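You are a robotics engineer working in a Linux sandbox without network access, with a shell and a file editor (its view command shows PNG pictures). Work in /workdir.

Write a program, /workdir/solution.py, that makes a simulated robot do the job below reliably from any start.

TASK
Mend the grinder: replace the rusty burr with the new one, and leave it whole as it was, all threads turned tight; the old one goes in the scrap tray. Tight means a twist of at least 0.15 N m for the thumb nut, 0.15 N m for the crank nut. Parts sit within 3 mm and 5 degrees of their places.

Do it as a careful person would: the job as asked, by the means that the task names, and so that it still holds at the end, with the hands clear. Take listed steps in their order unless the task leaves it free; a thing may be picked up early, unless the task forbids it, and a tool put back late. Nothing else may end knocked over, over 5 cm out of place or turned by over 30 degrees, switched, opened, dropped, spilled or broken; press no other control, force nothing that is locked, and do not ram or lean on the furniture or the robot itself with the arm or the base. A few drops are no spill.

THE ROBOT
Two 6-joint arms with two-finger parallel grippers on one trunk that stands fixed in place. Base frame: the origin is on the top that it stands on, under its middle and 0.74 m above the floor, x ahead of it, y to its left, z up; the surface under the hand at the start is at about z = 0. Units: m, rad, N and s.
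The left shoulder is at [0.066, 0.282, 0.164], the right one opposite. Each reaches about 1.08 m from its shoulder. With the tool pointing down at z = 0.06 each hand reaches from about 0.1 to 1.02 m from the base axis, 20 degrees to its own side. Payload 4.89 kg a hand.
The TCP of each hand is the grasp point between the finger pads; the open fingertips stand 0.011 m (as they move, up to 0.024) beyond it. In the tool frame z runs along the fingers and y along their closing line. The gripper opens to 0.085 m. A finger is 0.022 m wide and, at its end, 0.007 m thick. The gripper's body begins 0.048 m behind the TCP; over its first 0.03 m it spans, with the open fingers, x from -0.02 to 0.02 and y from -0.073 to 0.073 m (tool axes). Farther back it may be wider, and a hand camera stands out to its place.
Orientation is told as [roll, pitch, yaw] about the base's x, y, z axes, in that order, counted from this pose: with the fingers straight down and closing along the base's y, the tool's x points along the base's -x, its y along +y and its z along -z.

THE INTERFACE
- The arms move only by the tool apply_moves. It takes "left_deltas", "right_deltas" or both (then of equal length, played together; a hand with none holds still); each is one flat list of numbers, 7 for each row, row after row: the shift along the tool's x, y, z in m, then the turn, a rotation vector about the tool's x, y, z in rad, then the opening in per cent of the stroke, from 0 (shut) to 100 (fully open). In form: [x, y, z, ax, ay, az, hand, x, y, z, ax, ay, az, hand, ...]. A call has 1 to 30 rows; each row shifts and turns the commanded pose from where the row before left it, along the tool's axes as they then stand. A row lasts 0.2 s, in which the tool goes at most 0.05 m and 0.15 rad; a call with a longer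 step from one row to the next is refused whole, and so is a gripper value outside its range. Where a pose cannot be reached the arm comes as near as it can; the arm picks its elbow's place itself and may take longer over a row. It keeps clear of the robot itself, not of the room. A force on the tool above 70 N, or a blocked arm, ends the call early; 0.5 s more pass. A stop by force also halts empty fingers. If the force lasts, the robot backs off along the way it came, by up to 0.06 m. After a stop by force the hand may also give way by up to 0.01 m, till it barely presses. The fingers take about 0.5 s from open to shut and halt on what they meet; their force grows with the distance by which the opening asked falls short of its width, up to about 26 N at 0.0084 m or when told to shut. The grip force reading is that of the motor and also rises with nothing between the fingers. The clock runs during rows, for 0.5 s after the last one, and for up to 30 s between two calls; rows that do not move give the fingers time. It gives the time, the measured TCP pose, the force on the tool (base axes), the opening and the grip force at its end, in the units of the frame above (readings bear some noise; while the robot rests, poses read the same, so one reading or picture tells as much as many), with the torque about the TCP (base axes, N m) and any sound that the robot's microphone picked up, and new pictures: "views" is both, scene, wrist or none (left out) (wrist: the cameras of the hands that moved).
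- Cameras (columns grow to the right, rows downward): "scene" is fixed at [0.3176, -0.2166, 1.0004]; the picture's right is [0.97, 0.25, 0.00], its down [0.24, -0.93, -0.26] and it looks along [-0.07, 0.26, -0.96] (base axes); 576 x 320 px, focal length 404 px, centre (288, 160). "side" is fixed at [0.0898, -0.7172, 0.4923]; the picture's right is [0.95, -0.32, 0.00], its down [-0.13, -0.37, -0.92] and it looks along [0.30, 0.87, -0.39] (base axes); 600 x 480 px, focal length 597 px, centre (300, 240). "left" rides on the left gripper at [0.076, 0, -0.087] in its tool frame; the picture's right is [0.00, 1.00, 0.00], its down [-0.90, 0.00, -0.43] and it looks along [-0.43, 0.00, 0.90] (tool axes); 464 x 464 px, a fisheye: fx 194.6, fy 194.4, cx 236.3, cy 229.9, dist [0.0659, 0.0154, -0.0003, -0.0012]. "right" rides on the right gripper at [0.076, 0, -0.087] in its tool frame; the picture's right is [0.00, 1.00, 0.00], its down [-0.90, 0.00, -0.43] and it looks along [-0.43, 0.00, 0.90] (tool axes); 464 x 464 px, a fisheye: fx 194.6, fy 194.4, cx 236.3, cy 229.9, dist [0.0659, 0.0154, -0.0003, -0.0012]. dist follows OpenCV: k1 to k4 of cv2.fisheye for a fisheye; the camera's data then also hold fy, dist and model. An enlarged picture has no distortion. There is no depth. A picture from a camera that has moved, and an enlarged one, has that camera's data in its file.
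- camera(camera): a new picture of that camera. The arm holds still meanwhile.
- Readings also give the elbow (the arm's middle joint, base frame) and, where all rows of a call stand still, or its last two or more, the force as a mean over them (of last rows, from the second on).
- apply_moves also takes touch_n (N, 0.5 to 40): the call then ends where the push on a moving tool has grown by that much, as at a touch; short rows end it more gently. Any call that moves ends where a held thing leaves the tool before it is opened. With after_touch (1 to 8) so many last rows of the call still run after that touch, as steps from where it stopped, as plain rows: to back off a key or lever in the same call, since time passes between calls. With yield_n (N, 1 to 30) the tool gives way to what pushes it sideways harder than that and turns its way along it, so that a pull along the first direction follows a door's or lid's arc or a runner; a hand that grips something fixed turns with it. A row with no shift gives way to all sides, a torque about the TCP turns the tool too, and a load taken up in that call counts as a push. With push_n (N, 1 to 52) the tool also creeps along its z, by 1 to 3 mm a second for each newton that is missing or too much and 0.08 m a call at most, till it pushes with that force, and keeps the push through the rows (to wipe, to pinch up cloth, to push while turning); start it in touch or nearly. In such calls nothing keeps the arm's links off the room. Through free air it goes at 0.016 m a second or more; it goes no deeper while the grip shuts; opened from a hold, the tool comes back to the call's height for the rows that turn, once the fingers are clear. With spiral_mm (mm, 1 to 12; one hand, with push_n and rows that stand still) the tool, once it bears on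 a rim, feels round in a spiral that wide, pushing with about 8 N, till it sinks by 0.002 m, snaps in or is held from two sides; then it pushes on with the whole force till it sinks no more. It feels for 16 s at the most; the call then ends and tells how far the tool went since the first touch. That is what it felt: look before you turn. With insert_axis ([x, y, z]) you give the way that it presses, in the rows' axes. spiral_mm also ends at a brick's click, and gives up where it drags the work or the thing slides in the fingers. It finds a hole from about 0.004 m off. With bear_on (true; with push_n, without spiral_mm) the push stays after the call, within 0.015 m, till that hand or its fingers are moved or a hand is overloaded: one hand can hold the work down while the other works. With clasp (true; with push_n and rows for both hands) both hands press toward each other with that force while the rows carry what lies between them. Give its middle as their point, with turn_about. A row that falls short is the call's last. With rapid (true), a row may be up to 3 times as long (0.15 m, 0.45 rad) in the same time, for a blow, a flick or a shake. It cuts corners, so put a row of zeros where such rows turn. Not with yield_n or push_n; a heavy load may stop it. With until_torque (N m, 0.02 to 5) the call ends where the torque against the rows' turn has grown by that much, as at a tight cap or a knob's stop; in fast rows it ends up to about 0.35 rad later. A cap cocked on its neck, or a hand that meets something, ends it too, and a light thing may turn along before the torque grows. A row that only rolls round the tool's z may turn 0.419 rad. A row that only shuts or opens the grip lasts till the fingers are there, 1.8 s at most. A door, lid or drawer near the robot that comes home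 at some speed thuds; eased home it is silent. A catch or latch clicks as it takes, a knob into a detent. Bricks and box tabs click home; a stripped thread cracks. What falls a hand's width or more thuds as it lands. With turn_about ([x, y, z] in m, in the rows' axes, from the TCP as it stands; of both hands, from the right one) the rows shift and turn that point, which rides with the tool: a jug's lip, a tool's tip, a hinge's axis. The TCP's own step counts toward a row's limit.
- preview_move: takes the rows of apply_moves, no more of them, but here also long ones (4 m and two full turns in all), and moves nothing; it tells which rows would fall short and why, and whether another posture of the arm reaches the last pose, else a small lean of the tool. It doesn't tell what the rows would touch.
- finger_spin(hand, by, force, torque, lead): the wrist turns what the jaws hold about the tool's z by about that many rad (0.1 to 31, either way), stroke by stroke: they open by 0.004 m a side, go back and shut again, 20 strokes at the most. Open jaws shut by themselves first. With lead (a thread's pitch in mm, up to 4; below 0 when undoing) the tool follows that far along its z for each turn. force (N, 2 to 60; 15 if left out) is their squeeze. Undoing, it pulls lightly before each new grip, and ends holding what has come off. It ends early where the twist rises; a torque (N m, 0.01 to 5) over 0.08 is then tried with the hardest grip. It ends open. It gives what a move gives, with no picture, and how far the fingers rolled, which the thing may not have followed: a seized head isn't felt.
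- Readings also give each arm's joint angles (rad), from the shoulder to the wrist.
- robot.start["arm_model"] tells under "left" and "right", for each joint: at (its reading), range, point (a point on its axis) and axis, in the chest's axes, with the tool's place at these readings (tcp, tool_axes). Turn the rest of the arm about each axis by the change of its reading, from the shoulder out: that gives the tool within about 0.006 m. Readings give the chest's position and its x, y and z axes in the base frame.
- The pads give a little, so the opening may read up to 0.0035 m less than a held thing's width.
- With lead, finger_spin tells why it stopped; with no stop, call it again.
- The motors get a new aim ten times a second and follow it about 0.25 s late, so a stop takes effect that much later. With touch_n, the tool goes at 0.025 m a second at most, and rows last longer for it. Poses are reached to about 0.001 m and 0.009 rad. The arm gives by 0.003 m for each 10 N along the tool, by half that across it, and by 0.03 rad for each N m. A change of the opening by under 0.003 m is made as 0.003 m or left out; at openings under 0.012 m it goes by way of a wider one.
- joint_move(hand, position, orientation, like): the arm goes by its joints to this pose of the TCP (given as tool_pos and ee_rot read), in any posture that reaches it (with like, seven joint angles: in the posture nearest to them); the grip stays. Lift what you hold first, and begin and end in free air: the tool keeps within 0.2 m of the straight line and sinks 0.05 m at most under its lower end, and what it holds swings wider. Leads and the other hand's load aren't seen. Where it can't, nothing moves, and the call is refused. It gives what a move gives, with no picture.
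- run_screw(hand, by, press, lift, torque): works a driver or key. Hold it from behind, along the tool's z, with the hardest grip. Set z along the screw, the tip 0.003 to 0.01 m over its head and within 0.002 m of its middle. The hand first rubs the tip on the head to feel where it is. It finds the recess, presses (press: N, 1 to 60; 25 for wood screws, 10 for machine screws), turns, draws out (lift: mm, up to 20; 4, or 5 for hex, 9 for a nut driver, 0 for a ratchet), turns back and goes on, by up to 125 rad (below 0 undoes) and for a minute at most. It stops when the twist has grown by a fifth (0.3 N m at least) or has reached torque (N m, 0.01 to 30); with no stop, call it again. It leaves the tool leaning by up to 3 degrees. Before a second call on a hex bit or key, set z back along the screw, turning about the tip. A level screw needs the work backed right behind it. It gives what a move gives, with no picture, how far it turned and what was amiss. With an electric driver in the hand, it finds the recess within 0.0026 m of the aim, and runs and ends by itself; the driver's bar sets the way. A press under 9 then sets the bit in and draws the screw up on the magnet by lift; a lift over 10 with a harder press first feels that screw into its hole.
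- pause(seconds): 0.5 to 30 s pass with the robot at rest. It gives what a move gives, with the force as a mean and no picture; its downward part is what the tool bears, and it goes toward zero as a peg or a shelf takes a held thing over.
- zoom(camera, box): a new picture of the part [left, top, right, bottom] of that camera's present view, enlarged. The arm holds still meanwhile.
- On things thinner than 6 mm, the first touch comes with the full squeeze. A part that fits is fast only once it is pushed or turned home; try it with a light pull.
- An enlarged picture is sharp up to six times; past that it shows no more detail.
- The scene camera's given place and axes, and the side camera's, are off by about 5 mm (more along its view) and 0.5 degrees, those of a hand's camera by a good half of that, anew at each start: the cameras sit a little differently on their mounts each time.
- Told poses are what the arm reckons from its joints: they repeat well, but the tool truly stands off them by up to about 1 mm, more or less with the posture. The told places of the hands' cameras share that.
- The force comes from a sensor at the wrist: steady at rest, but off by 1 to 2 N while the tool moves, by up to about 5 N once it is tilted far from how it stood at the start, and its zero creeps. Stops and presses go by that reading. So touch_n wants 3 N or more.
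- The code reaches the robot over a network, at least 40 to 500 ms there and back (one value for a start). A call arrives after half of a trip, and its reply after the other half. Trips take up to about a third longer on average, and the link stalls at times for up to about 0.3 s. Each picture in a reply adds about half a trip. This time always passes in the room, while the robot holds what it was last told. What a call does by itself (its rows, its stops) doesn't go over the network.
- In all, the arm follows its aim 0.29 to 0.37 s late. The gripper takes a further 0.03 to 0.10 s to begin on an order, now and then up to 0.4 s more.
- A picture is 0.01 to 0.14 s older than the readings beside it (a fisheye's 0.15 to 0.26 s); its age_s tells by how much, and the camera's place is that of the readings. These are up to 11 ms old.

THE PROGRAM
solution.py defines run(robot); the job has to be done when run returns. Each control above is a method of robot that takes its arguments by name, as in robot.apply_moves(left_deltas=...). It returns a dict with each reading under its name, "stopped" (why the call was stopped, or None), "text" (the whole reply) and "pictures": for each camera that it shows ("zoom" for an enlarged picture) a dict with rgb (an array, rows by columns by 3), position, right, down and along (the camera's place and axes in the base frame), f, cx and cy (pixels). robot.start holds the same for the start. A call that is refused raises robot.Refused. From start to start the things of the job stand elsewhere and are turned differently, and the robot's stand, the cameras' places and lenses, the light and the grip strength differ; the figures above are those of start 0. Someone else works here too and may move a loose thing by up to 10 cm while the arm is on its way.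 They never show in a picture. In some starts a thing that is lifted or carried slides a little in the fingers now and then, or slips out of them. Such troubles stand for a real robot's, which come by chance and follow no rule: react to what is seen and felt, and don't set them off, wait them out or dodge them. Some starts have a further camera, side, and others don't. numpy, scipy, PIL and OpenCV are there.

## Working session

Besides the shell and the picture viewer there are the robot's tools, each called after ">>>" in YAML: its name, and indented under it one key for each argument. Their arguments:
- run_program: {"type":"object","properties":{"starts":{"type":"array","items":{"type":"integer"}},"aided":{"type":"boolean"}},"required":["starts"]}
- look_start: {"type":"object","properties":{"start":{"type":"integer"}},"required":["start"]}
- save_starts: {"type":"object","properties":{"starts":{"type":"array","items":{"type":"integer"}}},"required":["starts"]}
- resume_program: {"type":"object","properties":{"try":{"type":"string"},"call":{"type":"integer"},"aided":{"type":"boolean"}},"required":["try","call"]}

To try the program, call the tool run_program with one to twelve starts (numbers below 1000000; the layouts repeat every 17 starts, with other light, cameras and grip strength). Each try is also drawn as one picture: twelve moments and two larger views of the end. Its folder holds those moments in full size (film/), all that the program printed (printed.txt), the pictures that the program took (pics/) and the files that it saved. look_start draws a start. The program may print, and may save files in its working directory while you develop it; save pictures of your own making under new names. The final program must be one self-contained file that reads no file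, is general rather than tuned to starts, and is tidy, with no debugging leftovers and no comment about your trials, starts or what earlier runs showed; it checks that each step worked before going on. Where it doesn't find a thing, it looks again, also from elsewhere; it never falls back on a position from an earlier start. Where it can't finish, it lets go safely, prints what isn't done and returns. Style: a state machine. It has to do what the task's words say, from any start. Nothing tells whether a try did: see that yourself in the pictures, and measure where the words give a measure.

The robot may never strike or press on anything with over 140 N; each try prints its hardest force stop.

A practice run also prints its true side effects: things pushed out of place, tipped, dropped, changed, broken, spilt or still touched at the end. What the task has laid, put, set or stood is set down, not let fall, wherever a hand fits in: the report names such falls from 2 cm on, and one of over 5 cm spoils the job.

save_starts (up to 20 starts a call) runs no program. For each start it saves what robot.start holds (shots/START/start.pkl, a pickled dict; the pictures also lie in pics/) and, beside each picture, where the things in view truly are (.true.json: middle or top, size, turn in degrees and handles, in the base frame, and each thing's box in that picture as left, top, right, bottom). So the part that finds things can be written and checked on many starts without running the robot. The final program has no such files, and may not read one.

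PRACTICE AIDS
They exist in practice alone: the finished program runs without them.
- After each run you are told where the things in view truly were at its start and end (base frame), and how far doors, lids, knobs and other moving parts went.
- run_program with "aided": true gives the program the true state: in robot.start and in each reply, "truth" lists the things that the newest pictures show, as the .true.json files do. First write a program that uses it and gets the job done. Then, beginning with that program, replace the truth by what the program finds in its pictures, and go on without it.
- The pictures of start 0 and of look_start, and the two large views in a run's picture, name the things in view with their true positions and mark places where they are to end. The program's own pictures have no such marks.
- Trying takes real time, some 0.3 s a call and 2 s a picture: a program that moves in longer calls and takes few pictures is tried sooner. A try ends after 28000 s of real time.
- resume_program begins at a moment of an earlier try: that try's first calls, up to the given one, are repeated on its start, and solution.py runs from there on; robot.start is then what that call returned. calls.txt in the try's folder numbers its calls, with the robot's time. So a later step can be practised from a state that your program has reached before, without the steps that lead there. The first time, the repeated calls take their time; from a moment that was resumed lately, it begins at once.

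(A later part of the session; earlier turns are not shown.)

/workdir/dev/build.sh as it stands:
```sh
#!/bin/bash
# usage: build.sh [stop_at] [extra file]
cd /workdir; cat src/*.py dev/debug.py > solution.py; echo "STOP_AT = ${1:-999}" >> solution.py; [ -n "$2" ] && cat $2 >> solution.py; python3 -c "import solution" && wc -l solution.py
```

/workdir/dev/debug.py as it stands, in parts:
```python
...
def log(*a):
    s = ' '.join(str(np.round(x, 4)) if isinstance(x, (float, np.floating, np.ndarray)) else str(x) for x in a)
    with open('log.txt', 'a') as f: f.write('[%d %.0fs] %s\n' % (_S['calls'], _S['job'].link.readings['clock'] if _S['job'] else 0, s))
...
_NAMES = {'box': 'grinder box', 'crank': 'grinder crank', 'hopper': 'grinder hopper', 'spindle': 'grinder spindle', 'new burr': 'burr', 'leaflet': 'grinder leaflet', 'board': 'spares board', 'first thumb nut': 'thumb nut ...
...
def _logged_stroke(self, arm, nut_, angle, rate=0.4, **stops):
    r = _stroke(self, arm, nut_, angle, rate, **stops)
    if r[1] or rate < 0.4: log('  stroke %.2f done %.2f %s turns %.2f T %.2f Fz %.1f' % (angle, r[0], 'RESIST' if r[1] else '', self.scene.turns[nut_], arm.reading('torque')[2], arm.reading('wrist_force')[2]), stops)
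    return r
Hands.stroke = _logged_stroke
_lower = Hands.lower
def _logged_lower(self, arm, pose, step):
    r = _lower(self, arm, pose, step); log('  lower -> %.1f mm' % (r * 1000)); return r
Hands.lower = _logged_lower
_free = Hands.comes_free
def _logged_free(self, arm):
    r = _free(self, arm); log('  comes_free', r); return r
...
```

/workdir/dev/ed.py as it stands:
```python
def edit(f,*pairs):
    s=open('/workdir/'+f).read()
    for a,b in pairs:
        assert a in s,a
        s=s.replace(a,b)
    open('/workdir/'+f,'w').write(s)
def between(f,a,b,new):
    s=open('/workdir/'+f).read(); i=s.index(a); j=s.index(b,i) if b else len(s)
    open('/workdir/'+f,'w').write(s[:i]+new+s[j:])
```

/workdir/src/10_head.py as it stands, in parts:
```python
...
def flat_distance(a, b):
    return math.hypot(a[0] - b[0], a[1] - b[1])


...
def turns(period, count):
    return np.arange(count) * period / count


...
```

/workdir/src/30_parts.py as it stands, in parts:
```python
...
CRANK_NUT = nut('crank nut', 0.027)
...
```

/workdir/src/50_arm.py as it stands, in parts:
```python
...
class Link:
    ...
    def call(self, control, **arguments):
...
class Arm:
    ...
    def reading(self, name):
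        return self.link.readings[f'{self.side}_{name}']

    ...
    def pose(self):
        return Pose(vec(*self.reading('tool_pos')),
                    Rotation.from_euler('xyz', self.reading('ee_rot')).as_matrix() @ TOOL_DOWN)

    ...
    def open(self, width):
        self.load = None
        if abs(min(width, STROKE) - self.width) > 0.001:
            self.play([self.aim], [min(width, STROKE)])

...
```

```bash
cd /workdir && export OMP_NUM_THREADS=1 && (timeout 560 python3 dev/mc.py 0 60 > tmp/mc0.txt 2>&1 &  timeout 560 python3 dev/dry.py 0,1,2,3,4,5,6,7,8,9,10,11,12,13,14,15,16 > tmp/dry.txt 2>&1; wait); cut -c1-220 tmp/mc0.txt; grep -v mended tmp/dry.txt | cut -c1-60 | paste - - 
```

```text
0 L14 OK  hopper nth 1 at [0.156 0.143 0.045] tilt 0 regrasps 0 troubles 1 10s 
1 L8 OK  second thumb nut nth 1 at [0.356 0.267 0.007] tilt 180 regrasps 2 troubles 1 12s 
2 L14 OK  crank nth 0 at [0.163 0.136 0.012] tilt 91 regrasps 1 troubles 1 15s 
3 L13 OK  crank nut nth 0 at [0.241 0.07  0.007] tilt 0 regrasps 0 troubles 1 12s 
4 L12 OK  new burr nth 0 at [0.436 0.338 0.015] tilt 0 regrasps 0 troubles 1 17s 
5 L11 OK  rusty burr nth 0 at [ 0.213 -0.07   0.015] tilt 0 regrasps 0 troubles 1 15s 
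6 L7 OK  second thumb nut nth 1 at [0.196 0.209 0.007] tilt 0 regrasps 1 troubles 2 15s ['FIT_THUMB_NUT: there is no way to grip the second thumb nut', 'The grinder is mended.']
7 L16 OK  hopper nth 1 at [0.232 0.058 0.038] tilt 75 regrasps 1 troubles 1 16s 
8 L12 OK  first thumb nut nth 0 at [ 0.256 -0.06   0.007] tilt 180 regrasps 2 troubles 1 19s 
9 L7 OK  new burr nth 0 at [0.44  0.256 0.015] tilt 0 regrasps 0 troubles 1 14s 
10 L13 OK  new burr nth 0 at [0.456 0.208 0.015] tilt 0 regrasps 0 troubles 1 13s 
11 L2 OK  crank nut nth 1 at [0.318 0.13  0.014] tilt 90 regrasps 2 troubles 1 17s 
12 L10 BAD crank nth 1 at [0.387 0.18  0.038] tilt 160 regrasps 9 troubles 10 13s ['STAND_UP: there is no way to take up the crank']
13 L15 OK  new burr nth 0 at [0.34  0.144 0.103] tilt 180 regrasps 2 troubles 1 18s 
14 L2 OK  rusty burr nth 0 at [ 0.293 -0.148  0.015] tilt 0 regrasps 0 troubles 1 12s 
15 L15 BAD hopper nth 1 at [0.139 0.213 0.045] tilt 150 regrasps 9 troubles 10 18s ['STAND_UP: there is no way to take up the hopper']
16 L9 OK  second thumb nut nth 1 at [0.41  0.358 0.012] tilt 90 regrasps 1 troubles 1 16s 
17 L12 OK  rusty burr nth 0 at [0.078 0.179 0.015] tilt 180 regrasps 2 troubles 1 24s 
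18 L15 OK  first thumb nut nth 0 at [0.452 0.157 0.007] tilt 180 regrasps 2 troubles 2 20s ['FIT_THUMB_NUT: the right arm finds no free way', 'The grinder is mended.']
19 L10 OK  first thumb nut nth 0 at [ 0.398 -0.068  0.007] tilt 180 regrasps 2 troubles 1 27s 
20 L15 OK  crank nth 0 at [0.312 0.041 0.1  ] tilt 91 regrasps 2 troubles 1 15s 
21 L5 OK  rusty burr nth 0 at [0.254 0.15  0.015] tilt 106 regrasps 2 troubles 1 19s 
22 L13 OK  first thumb nut nth 1 at [0.213 0.012 0.007] tilt 0 regrasps 0 troubles 1 13s 
23 L0 BAD hopper nth 0 at [0.099 0.119 0.038] tilt 75 regrasps 1 troubles 10 37s ['STAND_UP: the left arm finds no free way', 'RECOVER: the left arm finds no free way', 'GIVE_UP: the left arm finds no free way']
24 L6 OK  first thumb nut nth 1 at [ 0.264 -0.059  0.012] tilt 90 regrasps 2 troubles 1 8s 
25 L8 OK  crank nth 1 at [0.372 0.011 0.012] tilt 91 regrasps 3 troubles 2 11s ['STAND_UP: the left arm finds no free way', 'The grinder is mended.']
26 L14 OK  second thumb nut nth 1 at [0.418 0.18  0.007] tilt 0 regrasps 0 troubles 1 10s 
27 L0 OK  hopper nth 0 at [0.175 0.12  0.133] tilt 0 regrasps 1 troubles 2 11s ['STAND_UP: there is no way to take up the hopper', 'The grinder is mended.']
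28 L11 OK  rusty burr nth 0 at [ 0.163 -0.101  0.015] tilt 0 regrasps 0 troubles 1 10s 
29 L15 OK  crank nut nth 1 at [0.413 0.215 0.013] tilt 90 regrasps 1 troubles 1 11s 
30 L1 OK  crank nth 1 at [ 0.349 -0.123  0.012] tilt 91 regrasps 1 troubles 1 11s 
31 L9 OK  new burr nth 0 at [0.236 0.456 0.015] tilt 0 regrasps 0 troubles 1 13s 
32 L14 OK  crank nth 1 at [ 0.382 -0.005  0.012] tilt 91 regrasps 1 troubles 1 11s 
33 L14 OK  second thumb nut nth 0 at [ 0.294 -0.001  0.012] tilt 90 regrasps 2 troubles 1 10s 
34 L1 OK  crank nut nth 0 at [0.293 0.069 0.095] tilt 180 regrasps 3 troubles 2 12s ['STAND_UP: the left arm finds no free way', 'The grinder is mended.']
35 L1 OK  first thumb nut nth 1 at [ 0.376 -0.063  0.007] tilt 0 regrasps 0 troubles 1 6s 
36 L6 BAD crank nth 0 at [ 0.448 -0.068  0.012] tilt 91 regrasps 9 troubles 10 7s ['STAND_UP: there is no way to take up the crank']
37 L2 OK  hopper nth 1 at [0.24  0.157 0.038] tilt 75 regrasps 1 troubles 1 8s 
38 L4 OK  second thumb nut nth 0 at [0.274 0.166 0.007] tilt 0 regrasps 0 troubles 1 6s 
start 0	  calls 921 rows 4118 troubles 0 11s [('l', 'f', np.float64(
start 1	  calls 916 rows 4008 troubles 0 9s [('l', 'f', np.float64(1
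start 2	  calls 911 rows 3952 troubles 0 10s [('l', 'f', np.float64(
start 3	  calls 922 rows 4176 troubles 0 13s [('l', 'f', np.float64(
start 4	  calls 916 rows 4039 troubles 0 13s [('l', 'f', np.float64(
start 5	  calls 918 rows 4077 troubles 0 12s [('l', 'f', np.float64(
start 6	  calls 915 rows 3980 troubles 0 12s [('l', 'f', np.float64(
start 7	  calls 920 rows 4106 troubles 0 13s [('l', 'f', np.float64(
start 8	  calls 1451 rows 4263 troubles 0 14s [('l', 'f', np.float64
start 9	  calls 922 rows 4178 troubles 0 16s [('l', 'f', np.float64(
start 10	  calls 918 rows 4068 troubles 0 13s [('l', 'f', np.float64(
start 11	  calls 911 rows 3972 troubles 0 13s [('l', 'f', np.float64(
start 12	  calls 918 rows 4053 troubles 0 13s [('l', 'f', np.float64(
start 13	  calls 908 rows 3888 troubles 0 11s [('l', 'f', np.float64(
start 14	  calls 917 rows 4046 troubles 0 11s [('l', 'f', np.float64(
start 15	  calls 918 rows 4077 troubles 0 13s [('l', 'f', np.float64(
start 16	  calls 916 rows 4037 troubles 0 12s [('l', 'f', np.float64(
```

```bash
cd /workdir && python3 - <<'E'
exec(open('dev/ed.py').read())
edit('dev/debug.py',("""    if r[1] or rate < 0.4: log('  stroke %.2f done %.2f %s turns %.2f T %.2f Fz %.1f' % (angle, r[0], 'RESIST' if r[1] else '', self.scene.turns[nut_], arm.reading('torque')[2], arm.reading('wrist_force')[2]), stops)
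""","""    if r[1] or rate < 0.4:
        msg = '  stroke %.2f done %.2f %s turns %.2f T %.2f Fz %.1f' % (angle, r[0], 'RESIST' if r[1] else '', self.scene.turns[nut_], arm.reading('torque')[2], arm.reading('wrist_force')[2])
        if 'truth' in arm.link.robot.start:
            tr = arm.link.call('camera', camera=arm.side).get('truth') or []
            for n in (_NAMES.get(nut_.name, nut_.name), 'grinder spindle' if nut_ is CRANK_NUT else 'grinder box'):
                T = sorted([t for t in tr if t['name'] == n and 'centre' in t], key=lambda t: flat_distance(t['centre'], arm.pose.p))
                if T: msg += ' | %s z %s yaw %s' % (n[-7:], T[0]['centre'][2], T[0]['yaw'])
        log(msg, stops)
"""))
E
dev/build.sh
```

```text
2338 solution.py
```

>>> run_program:
  starts: [2,7,6,18,20,23,24,28,30,31,33,43]
  aided: true

```text
start 2: the program ran to its end; ended at 2050 s after 1284 calls; force stops 0; side effects: none; picture: runs/024_start2/film.png
truly, at the start (base frame, m): grinder box middle [0.39, 0.055, 0.053], turned -143.0 degrees; grounds box middle [0.375, 0.075, 0.035], turned -143.0 degrees; grinder spindle middle [0.389, 0.055, 0.137], turned 172.0 degrees; burr middle [0.287, 0.335, 0.022], turned 2.0 degrees; grinder hopper middle [0.39, 0.055, 0.133], turned -98.0 degrees; grinder crank middle [0.347, 0.061, 0.207], turned 172.0 degrees; thumb nut middle [0.401, 0.137, 0.101], turned -143.0 degrees; thumb nut middle [0.379, -0.026, 0.101], turned -143.0 degrees; crank nut middle [0.389, 0.056, 0.205], turned 172.0 degrees; rusty burr middle [0.39, 0.055, 0.107], turned 172.0 degrees; grinder scrap top [0.372, -0.158, 0.004], turned -89.0 degrees; grinder leaflet middle [0.636, 0.08, 0.133], turned -87.0 degrees; spares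 board middle [0.363, 0.333, 0.013], turned -70.0 degrees
truly, at the end (base frame, m): grinder box middle [0.387, 0.056, 0.053], turned -143.0 degrees; grounds box middle [0.372, 0.076, 0.035], turned -143.0 degrees; grinder spindle middle [0.388, 0.056, 0.137], turned 169.0 degrees; burr middle [0.388, 0.056, 0.107], turned 79.0 degrees; grinder hopper middle [0.388, 0.057, 0.133], turned -98.0 degrees; grinder crank middle [0.346, 0.061, 0.207], turned 173.0 degrees; thumb nut middle [0.398, 0.137, 0.101], turned -97.0 degrees; thumb nut middle [0.376, -0.025, 0.101], turned 152.0 degrees; crank nut middle [0.388, 0.057, 0.204], turned 37.0 degrees; rusty burr middle [0.373, -0.158, 0.019], turned -22.0 degrees; grinder scrap top [0.372, -0.158, 0.004], turned -89.0 degrees; spares board middle [0.363, 0.333, 0.013], turned -70.0 degrees
truly, parts that move: brown mailer right outer wall turns from 90 (shut) to 0 (open) degrees: 0 at the start, 0 to 0 on the way, 0 at the end
FIT_THUMB_NUT: the second thumb nut is not seen where it should be
The grinder is mended.
END calls 1284 troubles 1

start 7: the program ran to its end; ended at 2243 s after 1288 calls; force stops 0; side effects: none; picture: runs/024_start7/film.png
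truly, at the start (base frame, m): grinder box middle [0.302, 0.062, 0.053], turned -73.0 degrees; grounds box middle [0.279, 0.055, 0.035], turned -73.0 degrees; grinder spindle middle [0.302, 0.062, 0.137], turned -118.0 degrees; burr middle [0.36, 0.276, 0.025], turned -43.0 degrees; grinder hopper middle [0.302, 0.062, 0.133], turned -28.0 degrees; grinder crank middle [0.282, 0.024, 0.207], turned -118.0 degrees; thumb nut middle [0.23, 0.1, 0.101], turned -73.0 degrees; thumb nut middle [0.375, 0.024, 0.101], turned -73.0 degrees; crank nut middle [0.302, 0.062, 0.205], turned -118.0 degrees; rusty burr middle [0.302, 0.062, 0.107], turned -118.0 degrees; grinder scrap top [0.394, -0.224, 0.004], turned -70.0 degrees; grinder leaflet middle [0.664, -0.014, 0.133], turned -77.0 degrees; scrap tray middle [0.394, -0.224, 0.013], turned -70.0 degrees
truly, at the end (base frame, m): grinder box middle [0.3, 0.061, 0.053], turned -73.0 degrees; grounds box middle [0.276, 0.054, 0.035], turned -74.0 degrees; grinder spindle middle [0.3, 0.061, 0.137], turned -123.0 degrees; burr middle [0.3, 0.061, 0.107], turned -34.0 degrees; grinder hopper middle [0.299, 0.061, 0.133], turned -28.0 degrees; grinder crank middle [0.279, 0.024, 0.207], turned -119.0 degrees; thumb nut middle [0.228, 0.1, 0.101], turned -95.0 degrees; thumb nut middle [0.372, 0.022, 0.101], turned 148.0 degrees; crank nut middle [0.3, 0.061, 0.204], turned 117.0 degrees; rusty burr middle [0.394, -0.224, 0.019], turned 22.0 degrees; grinder scrap top [0.394, -0.224, 0.004], turned -70.0 degrees; scrap tray middle [0.394, -0.224, 0.013], turned -70.0 degrees; spares board middle [0.324, 0.284, 0.013], turned -116.0 degrees
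truly, parts that move: brown mailer left outer wall turns from 90 (shut) to 0 (open) degrees: 0 at the start, 0 to 0 on the way, 0 at the end; brown mailer right outer wall turns from 90 (shut) to 0 (open) degrees: 0 at the start, 0 to 0 on the way, 0 at the end; brown mailer right wall top turns from 90 (shut) to 0 (open) degrees: 0 at the start, 0 to 0 on the way, 0 at the end; brown mailer right inner wall turns from 90 (shut) to 0 (open) degrees: 0 at the start, 0 to 0 on the way, 0 at the end; brown mailer lid turns from 90 (shut) to 0 (open) degrees: -0 at the start, -0 to -0 on the way, -0 at the end; brown mailer left inner wall turns from 90 (shut) to 0 (open) degrees: 0 at the start, 0 to 0 on the way, 0 at the end
The grinder is mended.
END calls 1288 troubles 0

start 6: the program ran to its end; ended at 2064 s after 1280 calls; force stops 0; side effects: none; picture: runs/024_start6/film.png
truly, at the start (base frame, m): grinder box middle [0.354, 0.062, 0.053], turned -119.0 degrees; grounds box middle [0.333, 0.074, 0.035], turned -119.0 degrees; grinder spindle middle [0.354, 0.062, 0.137], turned -164.0 degrees; burr middle [0.401, 0.374, 0.025], turned 39.0 degrees; grinder hopper middle [0.354, 0.062, 0.133], turned -74.0 degrees; grinder crank middle [0.313, 0.05, 0.207], turned -164.0 degrees; thumb nut middle [0.332, 0.141, 0.101], turned -119.0 degrees; thumb nut middle [0.377, -0.016, 0.101], turned -119.0 degrees; crank nut middle [0.354, 0.062, 0.205], turned -164.0 degrees; rusty burr middle [0.354, 0.062, 0.107], turned -164.0 degrees; grinder scrap top [0.331, -0.153, 0.004], turned -89.0 degrees; grinder leaflet middle [0.616, 0.09, 0.133], turned -86.0 degrees
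truly, at the end (base frame, m): grinder box middle [0.352, 0.061, 0.053], turned -118.0 degrees; grounds box middle [0.33, 0.073, 0.035], turned -119.0 degrees; grinder spindle middle [0.353, 0.061, 0.137], turned -169.0 degrees; burr middle [0.353, 0.061, 0.107], turned -170.0 degrees; grinder hopper middle [0.353, 0.061, 0.133], turned -74.0 degrees; grinder crank middle [0.312, 0.05, 0.207], turned -164.0 degrees; thumb nut middle [0.329, 0.14, 0.101], turned -63.0 degrees; thumb nut middle [0.376, -0.018, 0.101], turned 32.0 degrees; crank nut middle [0.353, 0.061, 0.204], turned -96.0 degrees; rusty burr middle [0.331, -0.153, 0.019], turned -22.0 degrees; grinder scrap top [0.331, -0.153, 0.004], turned -89.0 degrees; spares board middle [0.382, 0.401, 0.013], turned -101.0 degrees
The grinder is mended.
END calls 1280 troubles 0

start 18: the program ran to its end; ended at 2496 s after 1379 calls; force stops 0; side effects: none; picture: runs/024_start18/film.png
truly, at the start (base frame, m): grinder box middle [0.257, 0.024, 0.053], turned -132.0 degrees; grounds box middle [0.238, 0.041, 0.035], turned -132.0 degrees; grinder spindle middle [0.256, 0.024, 0.137], turned -177.0 degrees; burr middle [0.282, 0.326, 0.025], turned 9.0 degrees; grinder hopper middle [0.257, 0.024, 0.133], turned -87.0 degrees; grinder crank middle [0.214, 0.022, 0.207], turned -177.0 degrees; thumb nut middle [0.252, 0.106, 0.101], turned -132.0 degrees; thumb nut middle [0.261, -0.058, 0.101], turned -132.0 degrees; crank nut middle [0.256, 0.024, 0.205], turned -177.0 degrees; rusty burr middle [0.256, 0.024, 0.107], turned -177.0 degrees; grinder scrap top [0.268, -0.205, 0.004], turned -122.0 degrees; grinder leaflet middle [0.563, 0.094, 0.133], turned -103.0 degrees
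truly, at the end (base frame, m): grinder box middle [0.255, 0.024, 0.053], turned -132.0 degrees; grounds box middle [0.236, 0.041, 0.035], turned -132.0 degrees; grinder spindle middle [0.255, 0.024, 0.137], turned 179.0 degrees; burr middle [0.255, 0.024, 0.107], turned -92.0 degrees; grinder hopper middle [0.255, 0.024, 0.133], turned 93.0 degrees; grinder crank middle [0.212, 0.022, 0.207], turned -177.0 degrees; thumb nut middle [0.25, 0.106, 0.101], turned -3.0 degrees; thumb nut middle [0.259, -0.057, 0.101], turned -57.0 degrees; crank nut middle [0.254, 0.024, 0.205], turned -150.0 degrees; rusty burr middle [0.268, -0.205, 0.019], turned 0.0 degrees; grinder scrap top [0.268, -0.205, 0.004], turned -122.0 degrees
PUT_ON: the hopper is not seen where it should be
START_CRANK_NUT: the crank nut is not in the left fingers
The grinder is mended.
END calls 1379 troubles 2

start 20: the program ran to its end; ended at 2615 s after 1312 calls; force stops 0; side effects: none; picture: runs/024_start20/film.png
truly, at the start (base frame, m): grinder box middle [0.254, -0.021, 0.053], turned -62.0 degrees; grounds box middle [0.232, -0.033, 0.035], turned -62.0 degrees; grinder spindle middle [0.254, -0.021, 0.137], turned -107.0 degrees; burr middle [0.351, 0.301, 0.025], turned -140.0 degrees; grinder hopper middle [0.254, -0.021, 0.133], turned -17.0 degrees; grinder crank middle [0.242, -0.062, 0.207], turned -107.0 degrees; thumb nut middle [0.175, 0.002, 0.101], turned -62.0 degrees; thumb nut middle [0.333, -0.044, 0.101], turned -62.0 degrees; crank nut middle [0.254, -0.022, 0.205], turned -107.0 degrees; rusty burr middle [0.254, -0.021, 0.107], turned -107.0 degrees; grinder scrap top [0.374, -0.305, 0.004], turned -104.0 degrees; grinder leaflet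 middle [0.666, 0.046, 0.133], turned -81.0 degrees
truly, at the end (base frame, m): grinder box middle [0.254, -0.022, 0.053], turned -63.0 degrees; grounds box middle [0.231, -0.033, 0.035], turned -63.0 degrees; grinder spindle middle [0.254, -0.022, 0.137], turned -113.0 degrees; burr middle [0.254, -0.022, 0.107], turned -113.0 degrees; grinder hopper middle [0.253, -0.022, 0.133], turned -18.0 degrees; grinder crank middle [0.241, -0.062, 0.207], turned -108.0 degrees; thumb nut middle [0.175, 0.003, 0.101], turned 11.0 degrees; thumb nut middle [0.332, -0.047, 0.101], turned 173.0 degrees; crank nut middle [0.254, -0.022, 0.205], turned 95.0 degrees; rusty burr middle [0.375, -0.306, 0.019], turned 23.0 degrees; grinder scrap top [0.374, -0.305, 0.004], turned -104.0 degrees; scrap tray middle [0.374, -0.305, 0.013], turned -104.0 degrees; spares board middle [0.329, 0.228, 0.013], turned -68.0 degrees
PUT_ON: the crank is not in the left fingers
The grinder is mended.
END calls 1312 troubles 1

start 23: the program ran to its end; ended at 2031 s after 1238 calls; force stops 0; side effects: none; picture: runs/024_start23/film.png
truly, at the start (base frame, m): grinder box middle [0.354, 0.062, 0.053], turned -119.0 degrees; grounds box middle [0.333, 0.074, 0.035], turned -119.0 degrees; grinder spindle middle [0.354, 0.062, 0.137], turned -164.0 degrees; burr middle [0.401, 0.374, 0.025], turned 39.0 degrees; grinder hopper middle [0.354, 0.062, 0.133], turned -74.0 degrees; grinder crank middle [0.313, 0.05, 0.207], turned -164.0 degrees; thumb nut middle [0.332, 0.141, 0.101], turned -119.0 degrees; thumb nut middle [0.377, -0.016, 0.101], turned -119.0 degrees; crank nut middle [0.354, 0.062, 0.205], turned -164.0 degrees; rusty burr middle [0.354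, 0.062, 0.107], turned -164.0 degrees; grinder scrap top [0.331, -0.153, 0.004], turned -89.0 degrees; grinder leaflet middle [0.616, 0.09, 0.133], turned -86.0 degrees; scrap tray middle [0.331, -0.153, 0.013], turned -89.0 degrees; spares board middle [0.382, 0.401, 0.013], turned -101.0 degrees
truly, at the end (base frame, m): grinder box middle [0.351, 0.063, 0.053], turned -119.0 degrees; grounds box middle [0.329, 0.075, 0.035], turned -119.0 degrees; grinder spindle middle [0.351, 0.063, 0.137], turned -168.0 degrees; burr middle [0.352, 0.063, 0.107], turned -168.0 degrees; grinder hopper middle [0.351, 0.063, 0.133], turned -74.0 degrees; grinder crank middle [0.311, 0.051, 0.207], turned -163.0 degrees; thumb nut middle [0.328, 0.142, 0.101], turned -137.0 degrees; thumb nut middle [0.374, -0.016, 0.101], turned 57.0 degrees; crank nut middle [0.351, 0.063, 0.204], turned -93.0 degrees; rusty burr middle [0.331, -0.154, 0.019], turned -67.0 degrees; grinder scrap top [0.331, -0.153, 0.004], turned -89.0 degrees; spares board middle [0.382, 0.401, 0.013], turned -101.0 degrees
truly, parts that move: brown mailer left outer wall turns from 90 (shut) to 0 (open) degrees: 0 at the start, 0 to 0 on the way, 0 at the end
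The grinder is mended.
END calls 1238 troubles 0

start 24: the program ran to its end; ended at 1950 s after 1287 calls; force stops 0; side effects: none; picture: runs/024_start24/film.png
truly, at the start (base frame, m): grinder box middle [0.302, 0.062, 0.053], turned -73.0 degrees; grounds box middle [0.279, 0.055, 0.035], turned -73.0 degrees; grinder spindle middle [0.302, 0.062, 0.137], turned -118.0 degrees; burr middle [0.36, 0.276, 0.025], turned -43.0 degrees; grinder hopper middle [0.302, 0.062, 0.133], turned -28.0 degrees; grinder crank middle [0.282, 0.024, 0.207], turned -118.0 degrees; thumb nut middle [0.23, 0.1, 0.101], turned -73.0 degrees; thumb nut middle [0.375, 0.024, 0.101], turned -73.0 degrees; crank nut middle [0.302, 0.062, 0.205], turned -118.0 degrees; rusty burr middle [0.302, 0.062, 0.107], turned -118.0 degrees; grinder scrap top [0.394, -0.224, 0.004], turned -70.0 degrees; grinder leaflet middle [0.664, -0.014, 0.133], turned -77.0 degrees; scrap tray middle [0.394, -0.224, 0.013], turned -70.0 degrees; spares board middle [0.324, 0.284, 0.013], turned -116.0 degrees
truly, at the end (base frame, m): grinder box middle [0.3, 0.061, 0.053], turned -72.0 degrees; grounds box middle [0.276, 0.054, 0.035], turned -73.0 degrees; grinder spindle middle [0.301, 0.061, 0.137], turned -123.0 degrees; burr middle [0.3, 0.061, 0.107], turned -34.0 degrees; grinder hopper middle [0.301, 0.061, 0.133], turned -28.0 degrees; grinder crank middle [0.28, 0.024, 0.207], turned -119.0 degrees; thumb nut middle [0.228, 0.099, 0.101], turned -88.0 degrees; thumb nut middle [0.373, 0.024, 0.101], turned 155.0 degrees; crank nut middle [0.301, 0.061, 0.204], turned 127.0 degrees; rusty burr middle [0.395, -0.223, 0.019], turned 45.0 degrees; grinder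 scrap top [0.394, -0.224, 0.004], turned -70.0 degrees; scrap tray middle [0.394, -0.224, 0.013], turned -70.0 degrees; spares board middle [0.319, 0.279, 0.013], turned -115.0 degrees
truly, parts that move: brown mailer left outer wall turns from 90 (shut) to 0 (open) degrees: 0 at the start, 0 to 0 on the way, 0 at the end; brown mailer right outer wall turns from 90 (shut) to 0 (open) degrees: 0 at the start, 0 to 0 on the way, 0 at the end; brown mailer right inner wall turns from 90 (shut) to 0 (open) degrees: 0 at the start, 0 to 0 on the way, 0 at the end; brown mailer left inner wall turns from 90 (shut) to 0 (open) degrees: 0 at the start, 0 to 0 on the way, 0 at the end
The grinder is mended.
END calls 1287 troubles 0

start 28: the program ran to its end; ended at 4932 s after 1627 calls; force stops 0; side effects: none; picture: runs/024_start28/film.png
truly, at the start (base frame, m): grinder box middle [0.199, 0.055, 0.053], turned -155.0 degrees; grounds box middle [0.189, 0.078, 0.035], turned -155.0 degrees; grinder spindle middle [0.199, 0.055, 0.137], turned 160.0 degrees; burr middle [0.212, 0.3, 0.025], turned -43.0 degrees; grinder hopper middle [0.199, 0.055, 0.133], turned -110.0 degrees; grinder crank middle [0.159, 0.07, 0.207], turned 160.0 degrees; thumb nut middle [0.227, 0.132, 0.101], turned -155.0 degrees; thumb nut middle [0.172, -0.022, 0.101], turned -155.0 degrees; crank nut middle [0.199, 0.055, 0.205], turned 160.0 degrees; rusty burr middle [0.199, 0.055, 0.107], turned 160.0 degrees; grinder scrap top [0.243, -0.175, 0.004], turned -52.0 degrees; grinder leaflet middle [0.538, 0.061, 0.133], turned -82.0 degrees
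truly, at the end (base frame, m): grinder box middle [0.198, 0.054, 0.053], turned -155.0 degrees; grounds box middle [0.187, 0.077, 0.035], turned -155.0 degrees; grinder spindle middle [0.198, 0.054, 0.137], turned -52.0 degrees; burr middle [0.212, 0.3, 0.025], turned -43.0 degrees; grinder hopper middle [0.401, -0.15, 0.045], turned -81.0 degrees; grinder crank middle [0.329, -0.051, 0.02], turned 64.0 degrees; thumb nut middle [0.326, 0.226, 0.007], turned -47.0 degrees; thumb nut middle [0.35, 0.075, 0.007], turned 25.0 degrees; crank nut middle [0.326, 0.15, 0.007], turned -11.0 degrees; rusty burr middle [0.243, -0.175, 0.019], turned -90.0 degrees; grinder scrap top [0.243, -0.175, 0.004], turned -52.0 degrees
truly, parts that move: brown mailer left outer wall turns from 90 (shut) to 0 (open) degrees: 0 at the start, 0 to 0 on the way, 0 at the end; brown mailer lid turns from 90 (shut) to 0 (open) degrees: -0 at the start, -0 to -0 on the way, -0 at the end
PUT_ON: the new burr is not where it was
PUT_ON: the new burr is not where it was
PUT_ON: the new burr is not where it was
PUT_ON: the new burr is not where it was
PUT_ON: the new burr is not where it was
SEARCH: the new burr is nowhere to be seen
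SEARCH: the new burr is nowhere to be seen
SEARCH: the new burr is nowhere to be seen
SEARCH: the new burr is nowhere to be seen
SEARCH: the new burr is nowhere to be seen
Not done: the new burr is not fitted; the hopper is not fitted; the first thumb nut is not fitted; the second 
END calls 1627 troubles 10

start 30: the program ran to its end; ended at 2288 s after 1253 calls; force stops 0; side effects: none; picture: runs/024_start30/film.png
truly, at the start (base frame, m): grinder box middle [0.373, 0.021, 0.053], turned -150.0 degrees; grounds box middle [0.361, 0.042, 0.035], turned -150.0 degrees; grinder spindle middle [0.373, 0.021, 0.137], turned 165.0 degrees; burr middle [0.406, 0.187, 0.025], turned 60.0 degrees; grinder hopper middle [0.373, 0.021, 0.133], turned -105.0 degrees; grinder crank middle [0.332, 0.032, 0.207], turned 165.0 degrees; thumb nut middle [0.395, 0.1, 0.101], turned -150.0 degrees; thumb nut middle [0.352, -0.058, 0.101], turned -150.0 degrees; crank nut middle [0.373, 0.021, 0.205], turned 165.0 degrees; rusty burr middle [0.373, 0.021, 0.107], turned 165.0 degrees; grinder scrap top [0.337, -0.209, 0.004], turned -108.0 degrees; spares board middle [0.36, 0.239, 0.013], turned -98.0 degrees; grinder leaflet middle [0.689, -0.016, 0.133], turned -100.0 degrees
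truly, at the end (base frame, m): grinder box middle [0.371, 0.021, 0.053], turned -150.0 degrees; grounds box middle [0.359, 0.043, 0.035], turned -150.0 degrees; grinder spindle middle [0.371, 0.021, 0.137], turned 162.0 degrees; burr middle [0.372, 0.021, 0.107], turned 71.0 degrees; grinder hopper middle [0.372, 0.021, 0.133], turned -105.0 degrees; grinder crank middle [0.33, 0.031, 0.207], turned 166.0 degrees; thumb nut middle [0.392, 0.1, 0.101], turned -157.0 degrees; thumb nut middle [0.35, -0.058, 0.101], turned 122.0 degrees; crank nut middle [0.371, 0.021, 0.204], turned 19.0 degrees; rusty burr middle [0.337, -0.209, 0.019], turned 0.0 degrees; grinder scrap top [0.337, -0.209, 0.004], turned -108.0 degrees; scrap tray middle [0.337, -0.209, 0.013], turned -108.0 degrees; spares board middle [0.36, 0.239, 0.013], turned -98.0 degrees
The grinder is mended.
END calls 1253 troubles 0

start 31: the program ran to its end; ended at 2196 s after 1380 calls; force stops 0; side effects: none; picture: runs/024_start31/film.png
truly, at the start (base frame, m): grinder box middle [0.195, 0.008, 0.053], turned -87.0 degrees; grounds box middle [0.17, 0.006, 0.035], turned -87.0 degrees; grinder spindle middle [0.195, 0.008, 0.137], turned -132.0 degrees; burr middle [0.408, 0.289, 0.021], turned 18.0 degrees; grinder hopper middle [0.195, 0.008, 0.133], turned -42.0 degrees; grinder crank middle [0.166, -0.024, 0.207], turned -132.0 degrees; thumb nut middle [0.134, 0.063, 0.101], turned -87.0 degrees; thumb nut middle [0.256, -0.047, 0.101], turned -87.0 degrees; crank nut middle [0.194, 0.007, 0.205], turned -132.0 degrees; rusty burr middle [0.195, 0.008, 0.107], turned -132.0 degrees; grinder scrap top [0.372, -0.228, 0.004], turned -98.0 degrees; grinder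 leaflet middle [0.624, -0.047, 0.133], turned -111.0 degrees; scrap tray middle [0.372, -0.228, 0.013], turned -98.0 degrees
truly, at the end (base frame, m): grinder box middle [0.194, 0.009, 0.053], turned -87.0 degrees; grounds box middle [0.168, 0.008, 0.035], turned -88.0 degrees; grinder spindle middle [0.194, 0.009, 0.137], turned -136.0 degrees; burr middle [0.193, 0.009, 0.107], turned 43.0 degrees; grinder hopper middle [0.193, 0.009, 0.133], turned -42.0 degrees; grinder crank middle [0.165, -0.023, 0.207], turned -132.0 degrees; thumb nut middle [0.133, 0.064, 0.101], turned -45.0 degrees; thumb nut middle [0.254, -0.047, 0.101], turned 153.0 degrees; crank nut middle [0.193, 0.009, 0.204], turned 160.0 degrees; rusty burr middle [0.372, -0.229, 0.019], turned 22.0 degrees; grinder scrap top [0.372, -0.228, 0.004], turned -98.0 degrees; scrap tray middle [0.372, -0.228, 0.013], turned -98.0 degrees; spares board middle [0.333, 0.282, 0.013], turned -101.0 degrees
truly, parts that move: brown mailer right inner wall turns from 90 (shut) to 0 (open) degrees: 0 at the start, 0 to 0 on the way, 0 at the end; brown mailer left wall top turns from 90 (shut) to 0 (open) degrees: 0 at the start, 0 to 0 on the way, 0 at the end; brown mailer left inner wall turns from 90 (shut) to 0 (open) degrees: 0 at the start, 0 to 0 on the way, 0 at the end
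PUT_ON: the hopper is not in the left fingers
The grinder is mended.
END calls 1380 troubles 1

start 33: the program ran to its end; ended at 2335 s after 1273 calls; force stops 0; side effects: none; picture: runs/024_start33/film.png
truly, at the start (base frame, m): grinder box middle [0.37, 0.125, 0.053], turned -76.0 degrees; grounds box middle [0.346, 0.118, 0.035], turned -76.0 degrees; grinder spindle middle [0.37, 0.124, 0.137], turned -121.0 degrees; burr middle [0.356, 0.402, 0.025], turned -124.0 degrees; grinder hopper middle [0.37, 0.125, 0.133], turned -31.0 degrees; grinder crank middle [0.348, 0.088, 0.207], turned -121.0 degrees; thumb nut middle [0.3, 0.167, 0.101], turned -76.0 degrees; thumb nut middle [0.441, 0.082, 0.101], turned -76.0 degrees; crank nut middle [0.37, 0.124, 0.205], turned -121.0 degrees; rusty burr middle [0.37, 0.124, 0.107], turned -121.0 degrees; grinder scrap top [0.343, -0.148, 0.004], turned -127.0 degrees; grinder leaflet middle [0.661, 0.183, 0.133], turned -79.0 degrees; scrap tray middle [0.343, -0.148, 0.013], turned -127.0 degrees; spares board middle [0.37, 0.44, 0.013], turned -90.0 degrees
truly, at the end (base frame, m): grinder box middle [0.367, 0.124, 0.053], turned -77.0 degrees; grounds box middle [0.343, 0.119, 0.035], turned -77.0 degrees; grinder spindle middle [0.367, 0.124, 0.137], turned -126.0 degrees; burr middle [0.368, 0.124, 0.107], turned 144.0 degrees; grinder hopper middle [0.368, 0.124, 0.133], turned -32.0 degrees; grinder crank middle [0.345, 0.088, 0.207], turned -121.0 degrees; thumb nut middle [0.297, 0.167, 0.101], turned -12.0 degrees; thumb nut middle [0.437, 0.081, 0.101], turned 179.0 degrees; crank nut middle [0.367, 0.124, 0.205], turned -45.0 degrees; rusty burr middle [0.343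, -0.148, 0.019], turned 0.0 degrees; grinder scrap top [0.343, -0.148, 0.004], turned -127.0 degrees; spares board middle [0.37, 0.44, 0.013], turned -90.0 degrees
truly, parts that move: brown mailer left outer wall turns from 90 (shut) to 0 (open) degrees: 0 at the start, 0 to 0 on the way, 0 at the end; brown mailer right inner wall turns from 90 (shut) to 0 (open) degrees: 0 at the start, 0 to 0 on the way, 0 at the end
The grinder is mended.
END calls 1273 troubles 0

start 43: the program ran to its end; ended at 2131 s after 1294 calls; force stops 0; side effects: none; picture: runs/024_start43/film.png
truly, at the start (base frame, m): grinder box middle [0.158, 0.127, 0.053], turned -67.0 degrees; grounds box middle [0.135, 0.117, 0.035], turned -67.0 degrees; grinder spindle middle [0.158, 0.127, 0.137], turned -112.0 degrees; burr middle [0.221, 0.387, 0.025], turned -164.0 degrees; grinder hopper middle [0.158, 0.127, 0.133], turned -22.0 degrees; grinder crank middle [0.142, 0.087, 0.207], turned -112.0 degrees; thumb nut middle [0.082, 0.158, 0.101], turned -67.0 degrees; thumb nut middle [0.234, 0.096, 0.101], turned -67.0 degrees; crank nut middle [0.157, 0.126, 0.205], turned -112.0 degrees; rusty burr middle [0.158, 0.127, 0.107], turned -112.0 degrees; grinder scrap top [0.304, -0.077, 0.004], turned -100.0 degrees; grinder leaflet middle [0.579, 0.155, 0.133], turned -85.0 degrees; scrap tray middle [0.304, -0.077, 0.013], turned -100.0 degrees
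truly, at the end (base frame, m): grinder box middle [0.157, 0.126, 0.053], turned -67.0 degrees; grounds box middle [0.133, 0.117, 0.035], turned -67.0 degrees; grinder spindle middle [0.157, 0.127, 0.137], turned -117.0 degrees; burr middle [0.157, 0.126, 0.107], turned 61.0 degrees; grinder hopper middle [0.157, 0.127, 0.133], turned -22.0 degrees; grinder crank middle [0.14, 0.088, 0.207], turned -113.0 degrees; thumb nut middle [0.08, 0.157, 0.101], turned -72.0 degrees; thumb nut middle [0.233, 0.096, 0.101], turned -160.0 degrees; crank nut middle [0.157, 0.127, 0.204], turned -4.0 degrees; rusty burr middle [0.305, -0.076, 0.019], turned 22.0 degrees; grinder scrap top [0.304, -0.077, 0.004], turned -100.0 degrees; spares board middle [0.243, 0.336, 0.013], turned -77.0 degrees; grinder leaflet middle [0.579, 0.155, 0.133], turned -85.0 degrees
truly, parts that move: brown mailer lid turns from 90 (shut) to 0 (open) degrees: -0 at the start, -0 to -0 on the way, -0 at the end
The grinder is mended.
END calls 1294 troubles 0
```

```bash
cd /workdir && grep -n "new burr" runs/024_start28/log.txt | head -24 | cut -c1-190; echo; grep "stroke" runs/024_start6/log.txt | cut -c1-150 | sed "s/{'until_torque'://"
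```

```text
15:[95 191s] resolve new burr m=0.55 [212.3 300.1  22.9] yaw 46.8 tilt 1.3  | T [0.212, 0.3, 0.025] -43.0 0
16:[101 203s] resolve new burr m=0.57 [211.9 299.8  24.1] yaw 46.7 tilt 0.5  | T [0.212, 0.3, 0.025] -43.0 0
67:[532 984s] ===== 9 PUT_ON new burr
70:[545 1008s] resolve new burr m=0.53 [211.4 299.5  25.4] yaw 46.5 tilt 0.9 d=[-0.7 -0.5  1.2] | T [0.212, 0.3, 0.025] -43.0 0
71:[545 1008s] PRINT PUT_ON: the new burr is not where it was
72:[545 1008s] ===== 10 RECOVER new burr
74:[550 1020s] ===== 11 SEARCH new burr
75:[556 1030s] resolve new burr m=0.54 [211.7 299.4  25.4] yaw 136.3 tilt 0.8  | T [0.212, 0.3, 0.025] -43.0 0
78:[565 1061s] resolve new burr m=0.53 [211.6 299.3  26.6] yaw 136.1 tilt 1.4  | T [0.212, 0.3, 0.025] -43.0 0
79:[571 1073s] resolve new burr m=0.41 [211.4 310.1  27.2] yaw 39.2 tilt 138.6  | T [0.212, 0.3, 0.025] -43.0 0
88:[589 1164s] resolve new burr m=0.29 [169.2 325.4  16.5] yaw -1.7 tilt 93.8  | T [0.212, 0.3, 0.025] -43.0 0
89:[595 1177s] resolve new burr m=0.29 [169.4 325.5  14.5] yaw -1.6 tilt 93.7  | T [0.212, 0.3, 0.025] -43.0 0
90:[601 1192s] resolve new burr m=0.29 [171.4 134.9  29.2] yaw 28.0 tilt 148.5  | T [0.212, 0.3, 0.025] -43.0 0
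91:[607 1204s] resolve new burr m=0.30 [171.  135.6  27.5] yaw 119.0 tilt 29.2  | T [0.212, 0.3, 0.025] -43.0 0
92:[613 1219s] resolve new burr m=0.55 [211.7 299.7  25.2] yaw 136.6 tilt 0.6  | T [0.212, 0.3, 0.025] -43.0 0
93:[613 1219s] ===== 12 PUT_ON new burr
96:[625 1241s] resolve new burr m=0.54 [211.7 299.2  26.8] yaw 46.6 tilt 1.4 d=[-0.  -0.9  1.5] | T [0.212, 0.3, 0.025] -43.0 0
97:[625 1241s] PRINT PUT_ON: the new burr is not where it was
98:[625 1241s] ===== 13 RECOVER new burr
100:[630 1254s] ===== 14 SEARCH new burr
101:[636 1263s] resolve new burr m=0.51 [211.9 299.1  26.3] yaw 136.2 tilt 0.5  | T [0.212, 0.3, 0.025] -43.0 0
104:[645 1293s] resolve new burr m=0.53 [212.1 299.   27.4] yaw 136.0 tilt 1.7  | T [0.212, 0.3, 0.025] -43.0 0
105:[651 1305s] resolve new burr m=0.57 [211.6 299.5  25.8] yaw 46.8 tilt 0.6  | T [0.212, 0.3, 0.025] -43.0 0
106:[651 1305s] ===== 15 PUT_ON new burr

[801 1354s]   stroke -0.70 done -0.70  turns 5.81 T 0.04 Fz 1.6 | umb nut z 0.101 yaw 4.0 | der box z 0.053 yaw -118.0  0.34}
[806 1361s]   stroke -0.40 done -0.40  turns 5.88 T -0.06 Fz 1.2 | umb nut z 0.101 yaw -19.0 | der box z 0.053 yaw -118.0  0.18}
[811 1368s]   stroke -0.70 done -0.70  turns 5.99 T 0.20 Fz 2.1 | umb nut z 0.101 yaw -60.0 | der box z 0.053 yaw -119.0  0.34}
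[816 1374s]   stroke -0.40 done -0.06 RESIST turns 6.00 T -0.23 Fz 1.0 | umb nut z 0.101 yaw -58.0 | der box z 0.053 yaw -118.0  0.18}
[821 1379s]   stroke -0.70 done -0.19 RESIST turns 6.03 T -0.22 Fz 1.2 | umb nut z 0.101 yaw -64.0 | der box z 0.053 yaw -118.0  0.34}
[826 1384s]   stroke -0.40 done -0.00 RESIST turns 6.03 T -0.26 Fz 0.6 | umb nut z 0.101 yaw -61.0 | der box z 0.053 yaw -118.0  0.18}
[831 1390s]   stroke -0.70 done -0.22 RESIST turns 6.06 T -0.23 Fz 1.4 | umb nut z 0.101 yaw -65.0 | der box z 0.053 yaw -118.0  0.34}
[836 1395s]   stroke -0.40 done -0.00 RESIST turns 6.06 T -0.19 Fz 1.6 | umb nut z 0.101 yaw -64.0 | der box z 0.053 yaw -118.0  0.18}
[1000 1638s]   stroke -0.70 done -0.70  turns 5.81 T 0.04 Fz 0.6 | umb nut z 0.101 yaw 111.0 | der box z 0.053 yaw -118.0  0.34}
[1005 1645s]   stroke -0.40 done -0.40  turns 5.88 T 0.07 Fz -0.2 | umb nut z 0.101 yaw 88.0 | der box z 0.053 yaw -118.0  0.18}
[1010 1652s]   stroke -0.70 done -0.70  turns 5.99 T 0.10 Fz 0.1 | umb nut z 0.101 yaw 48.0 | der box z 0.053 yaw -118.0  0.34}
[1015 1658s]   stroke -0.40 done -0.15 RESIST turns 6.01 T -0.11 Fz -0.5 | umb nut z 0.101 yaw 39.0 | der box z 0.053 yaw -118.0  0.18
[1020 1663s]   stroke -0.70 done -0.16 RESIST turns 6.04 T -0.21 Fz -0.1 | umb nut z 0.101 yaw 29.0 | der box z 0.053 yaw -118.0  0.34
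[1025 1668s]   stroke -0.40 done -0.02 RESIST turns 6.04 T -0.23 Fz 1.5 | umb nut z 0.101 yaw 32.0 | der box z 0.053 yaw -118.0  0.18}
[1030 1673s]   stroke -0.70 done -0.12 RESIST turns 6.06 T -0.26 Fz -0.3 | umb nut z 0.101 yaw 31.0 | der box z 0.053 yaw -118.0  0.34
[1035 1679s]   stroke -0.40 done -0.07 RESIST turns 6.07 T -0.22 Fz 1.7 | umb nut z 0.101 yaw 32.0 | der box z 0.053 yaw -118.0  0.18}
[1191 1929s]   stroke -0.70 done -0.70  turns 5.81 T -0.01 Fz 1.9 | ank nut z 0.205 yaw -176.0 | spindle z 0.137 yaw -58.0  0.34}
[1196 1936s]   stroke -0.40 done -0.40  turns 5.88 T -0.02 Fz 1.4 | ank nut z 0.205 yaw 161.0 | spindle z 0.137 yaw -58.0  0.18}
[1201 1942s]   stroke -0.70 done -0.70  turns 5.99 T 0.04 Fz 1.4 | ank nut z 0.205 yaw 122.0 | spindle z 0.137 yaw -59.0  0.34}
[1206 1948s]   stroke -0.40 done -0.13 RESIST turns 6.01 T -0.07 Fz 1.1 | ank nut z 0.205 yaw 115.0 | spindle z 0.137 yaw -59.0  0.18}
[1211 1954s]   stroke -0.70 done -0.24 RESIST turns 6.05 T -0.02 Fz 1.1 | ank nut z 0.205 yaw 101.0 | spindle z 0.137 yaw -59.0  0.34}
[1216 1961s]   stroke -0.40 done -0.40  turns 6.11 T 0.07 Fz 1.3 | ank nut z 0.205 yaw 79.0 | spindle z 0.137 yaw -60.0  0.18}
[1221 1969s]   stroke -0.70 done -0.70  turns 6.22 T 0.19 Fz 0.6 | ank nut z 0.204 yaw 40.0 | spindle z 0.137 yaw -61.0  0.34}
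[1226 1974s]   stroke -0.40 done -0.02 RESIST turns 6.22 T -0.03 Fz 1.5 | ank nut z 0.205 yaw 40.0 | spindle z 0.137 yaw -58.0  0.18}
[1231 1982s]   stroke -0.70 done -0.70  turns 6.33 T 0.24 Fz 1.6 | ank nut z 0.204 yaw 11.0 | spindle z 0.137 yaw -62.0  0.34}
[1236 1987s]   stroke -0.40 done -0.02 RESIST turns 6.34 T -0.02 Fz 1.5 | ank nut z 0.205 yaw 14.0 | spindle z 0.137 yaw -59.0  0.18}
```

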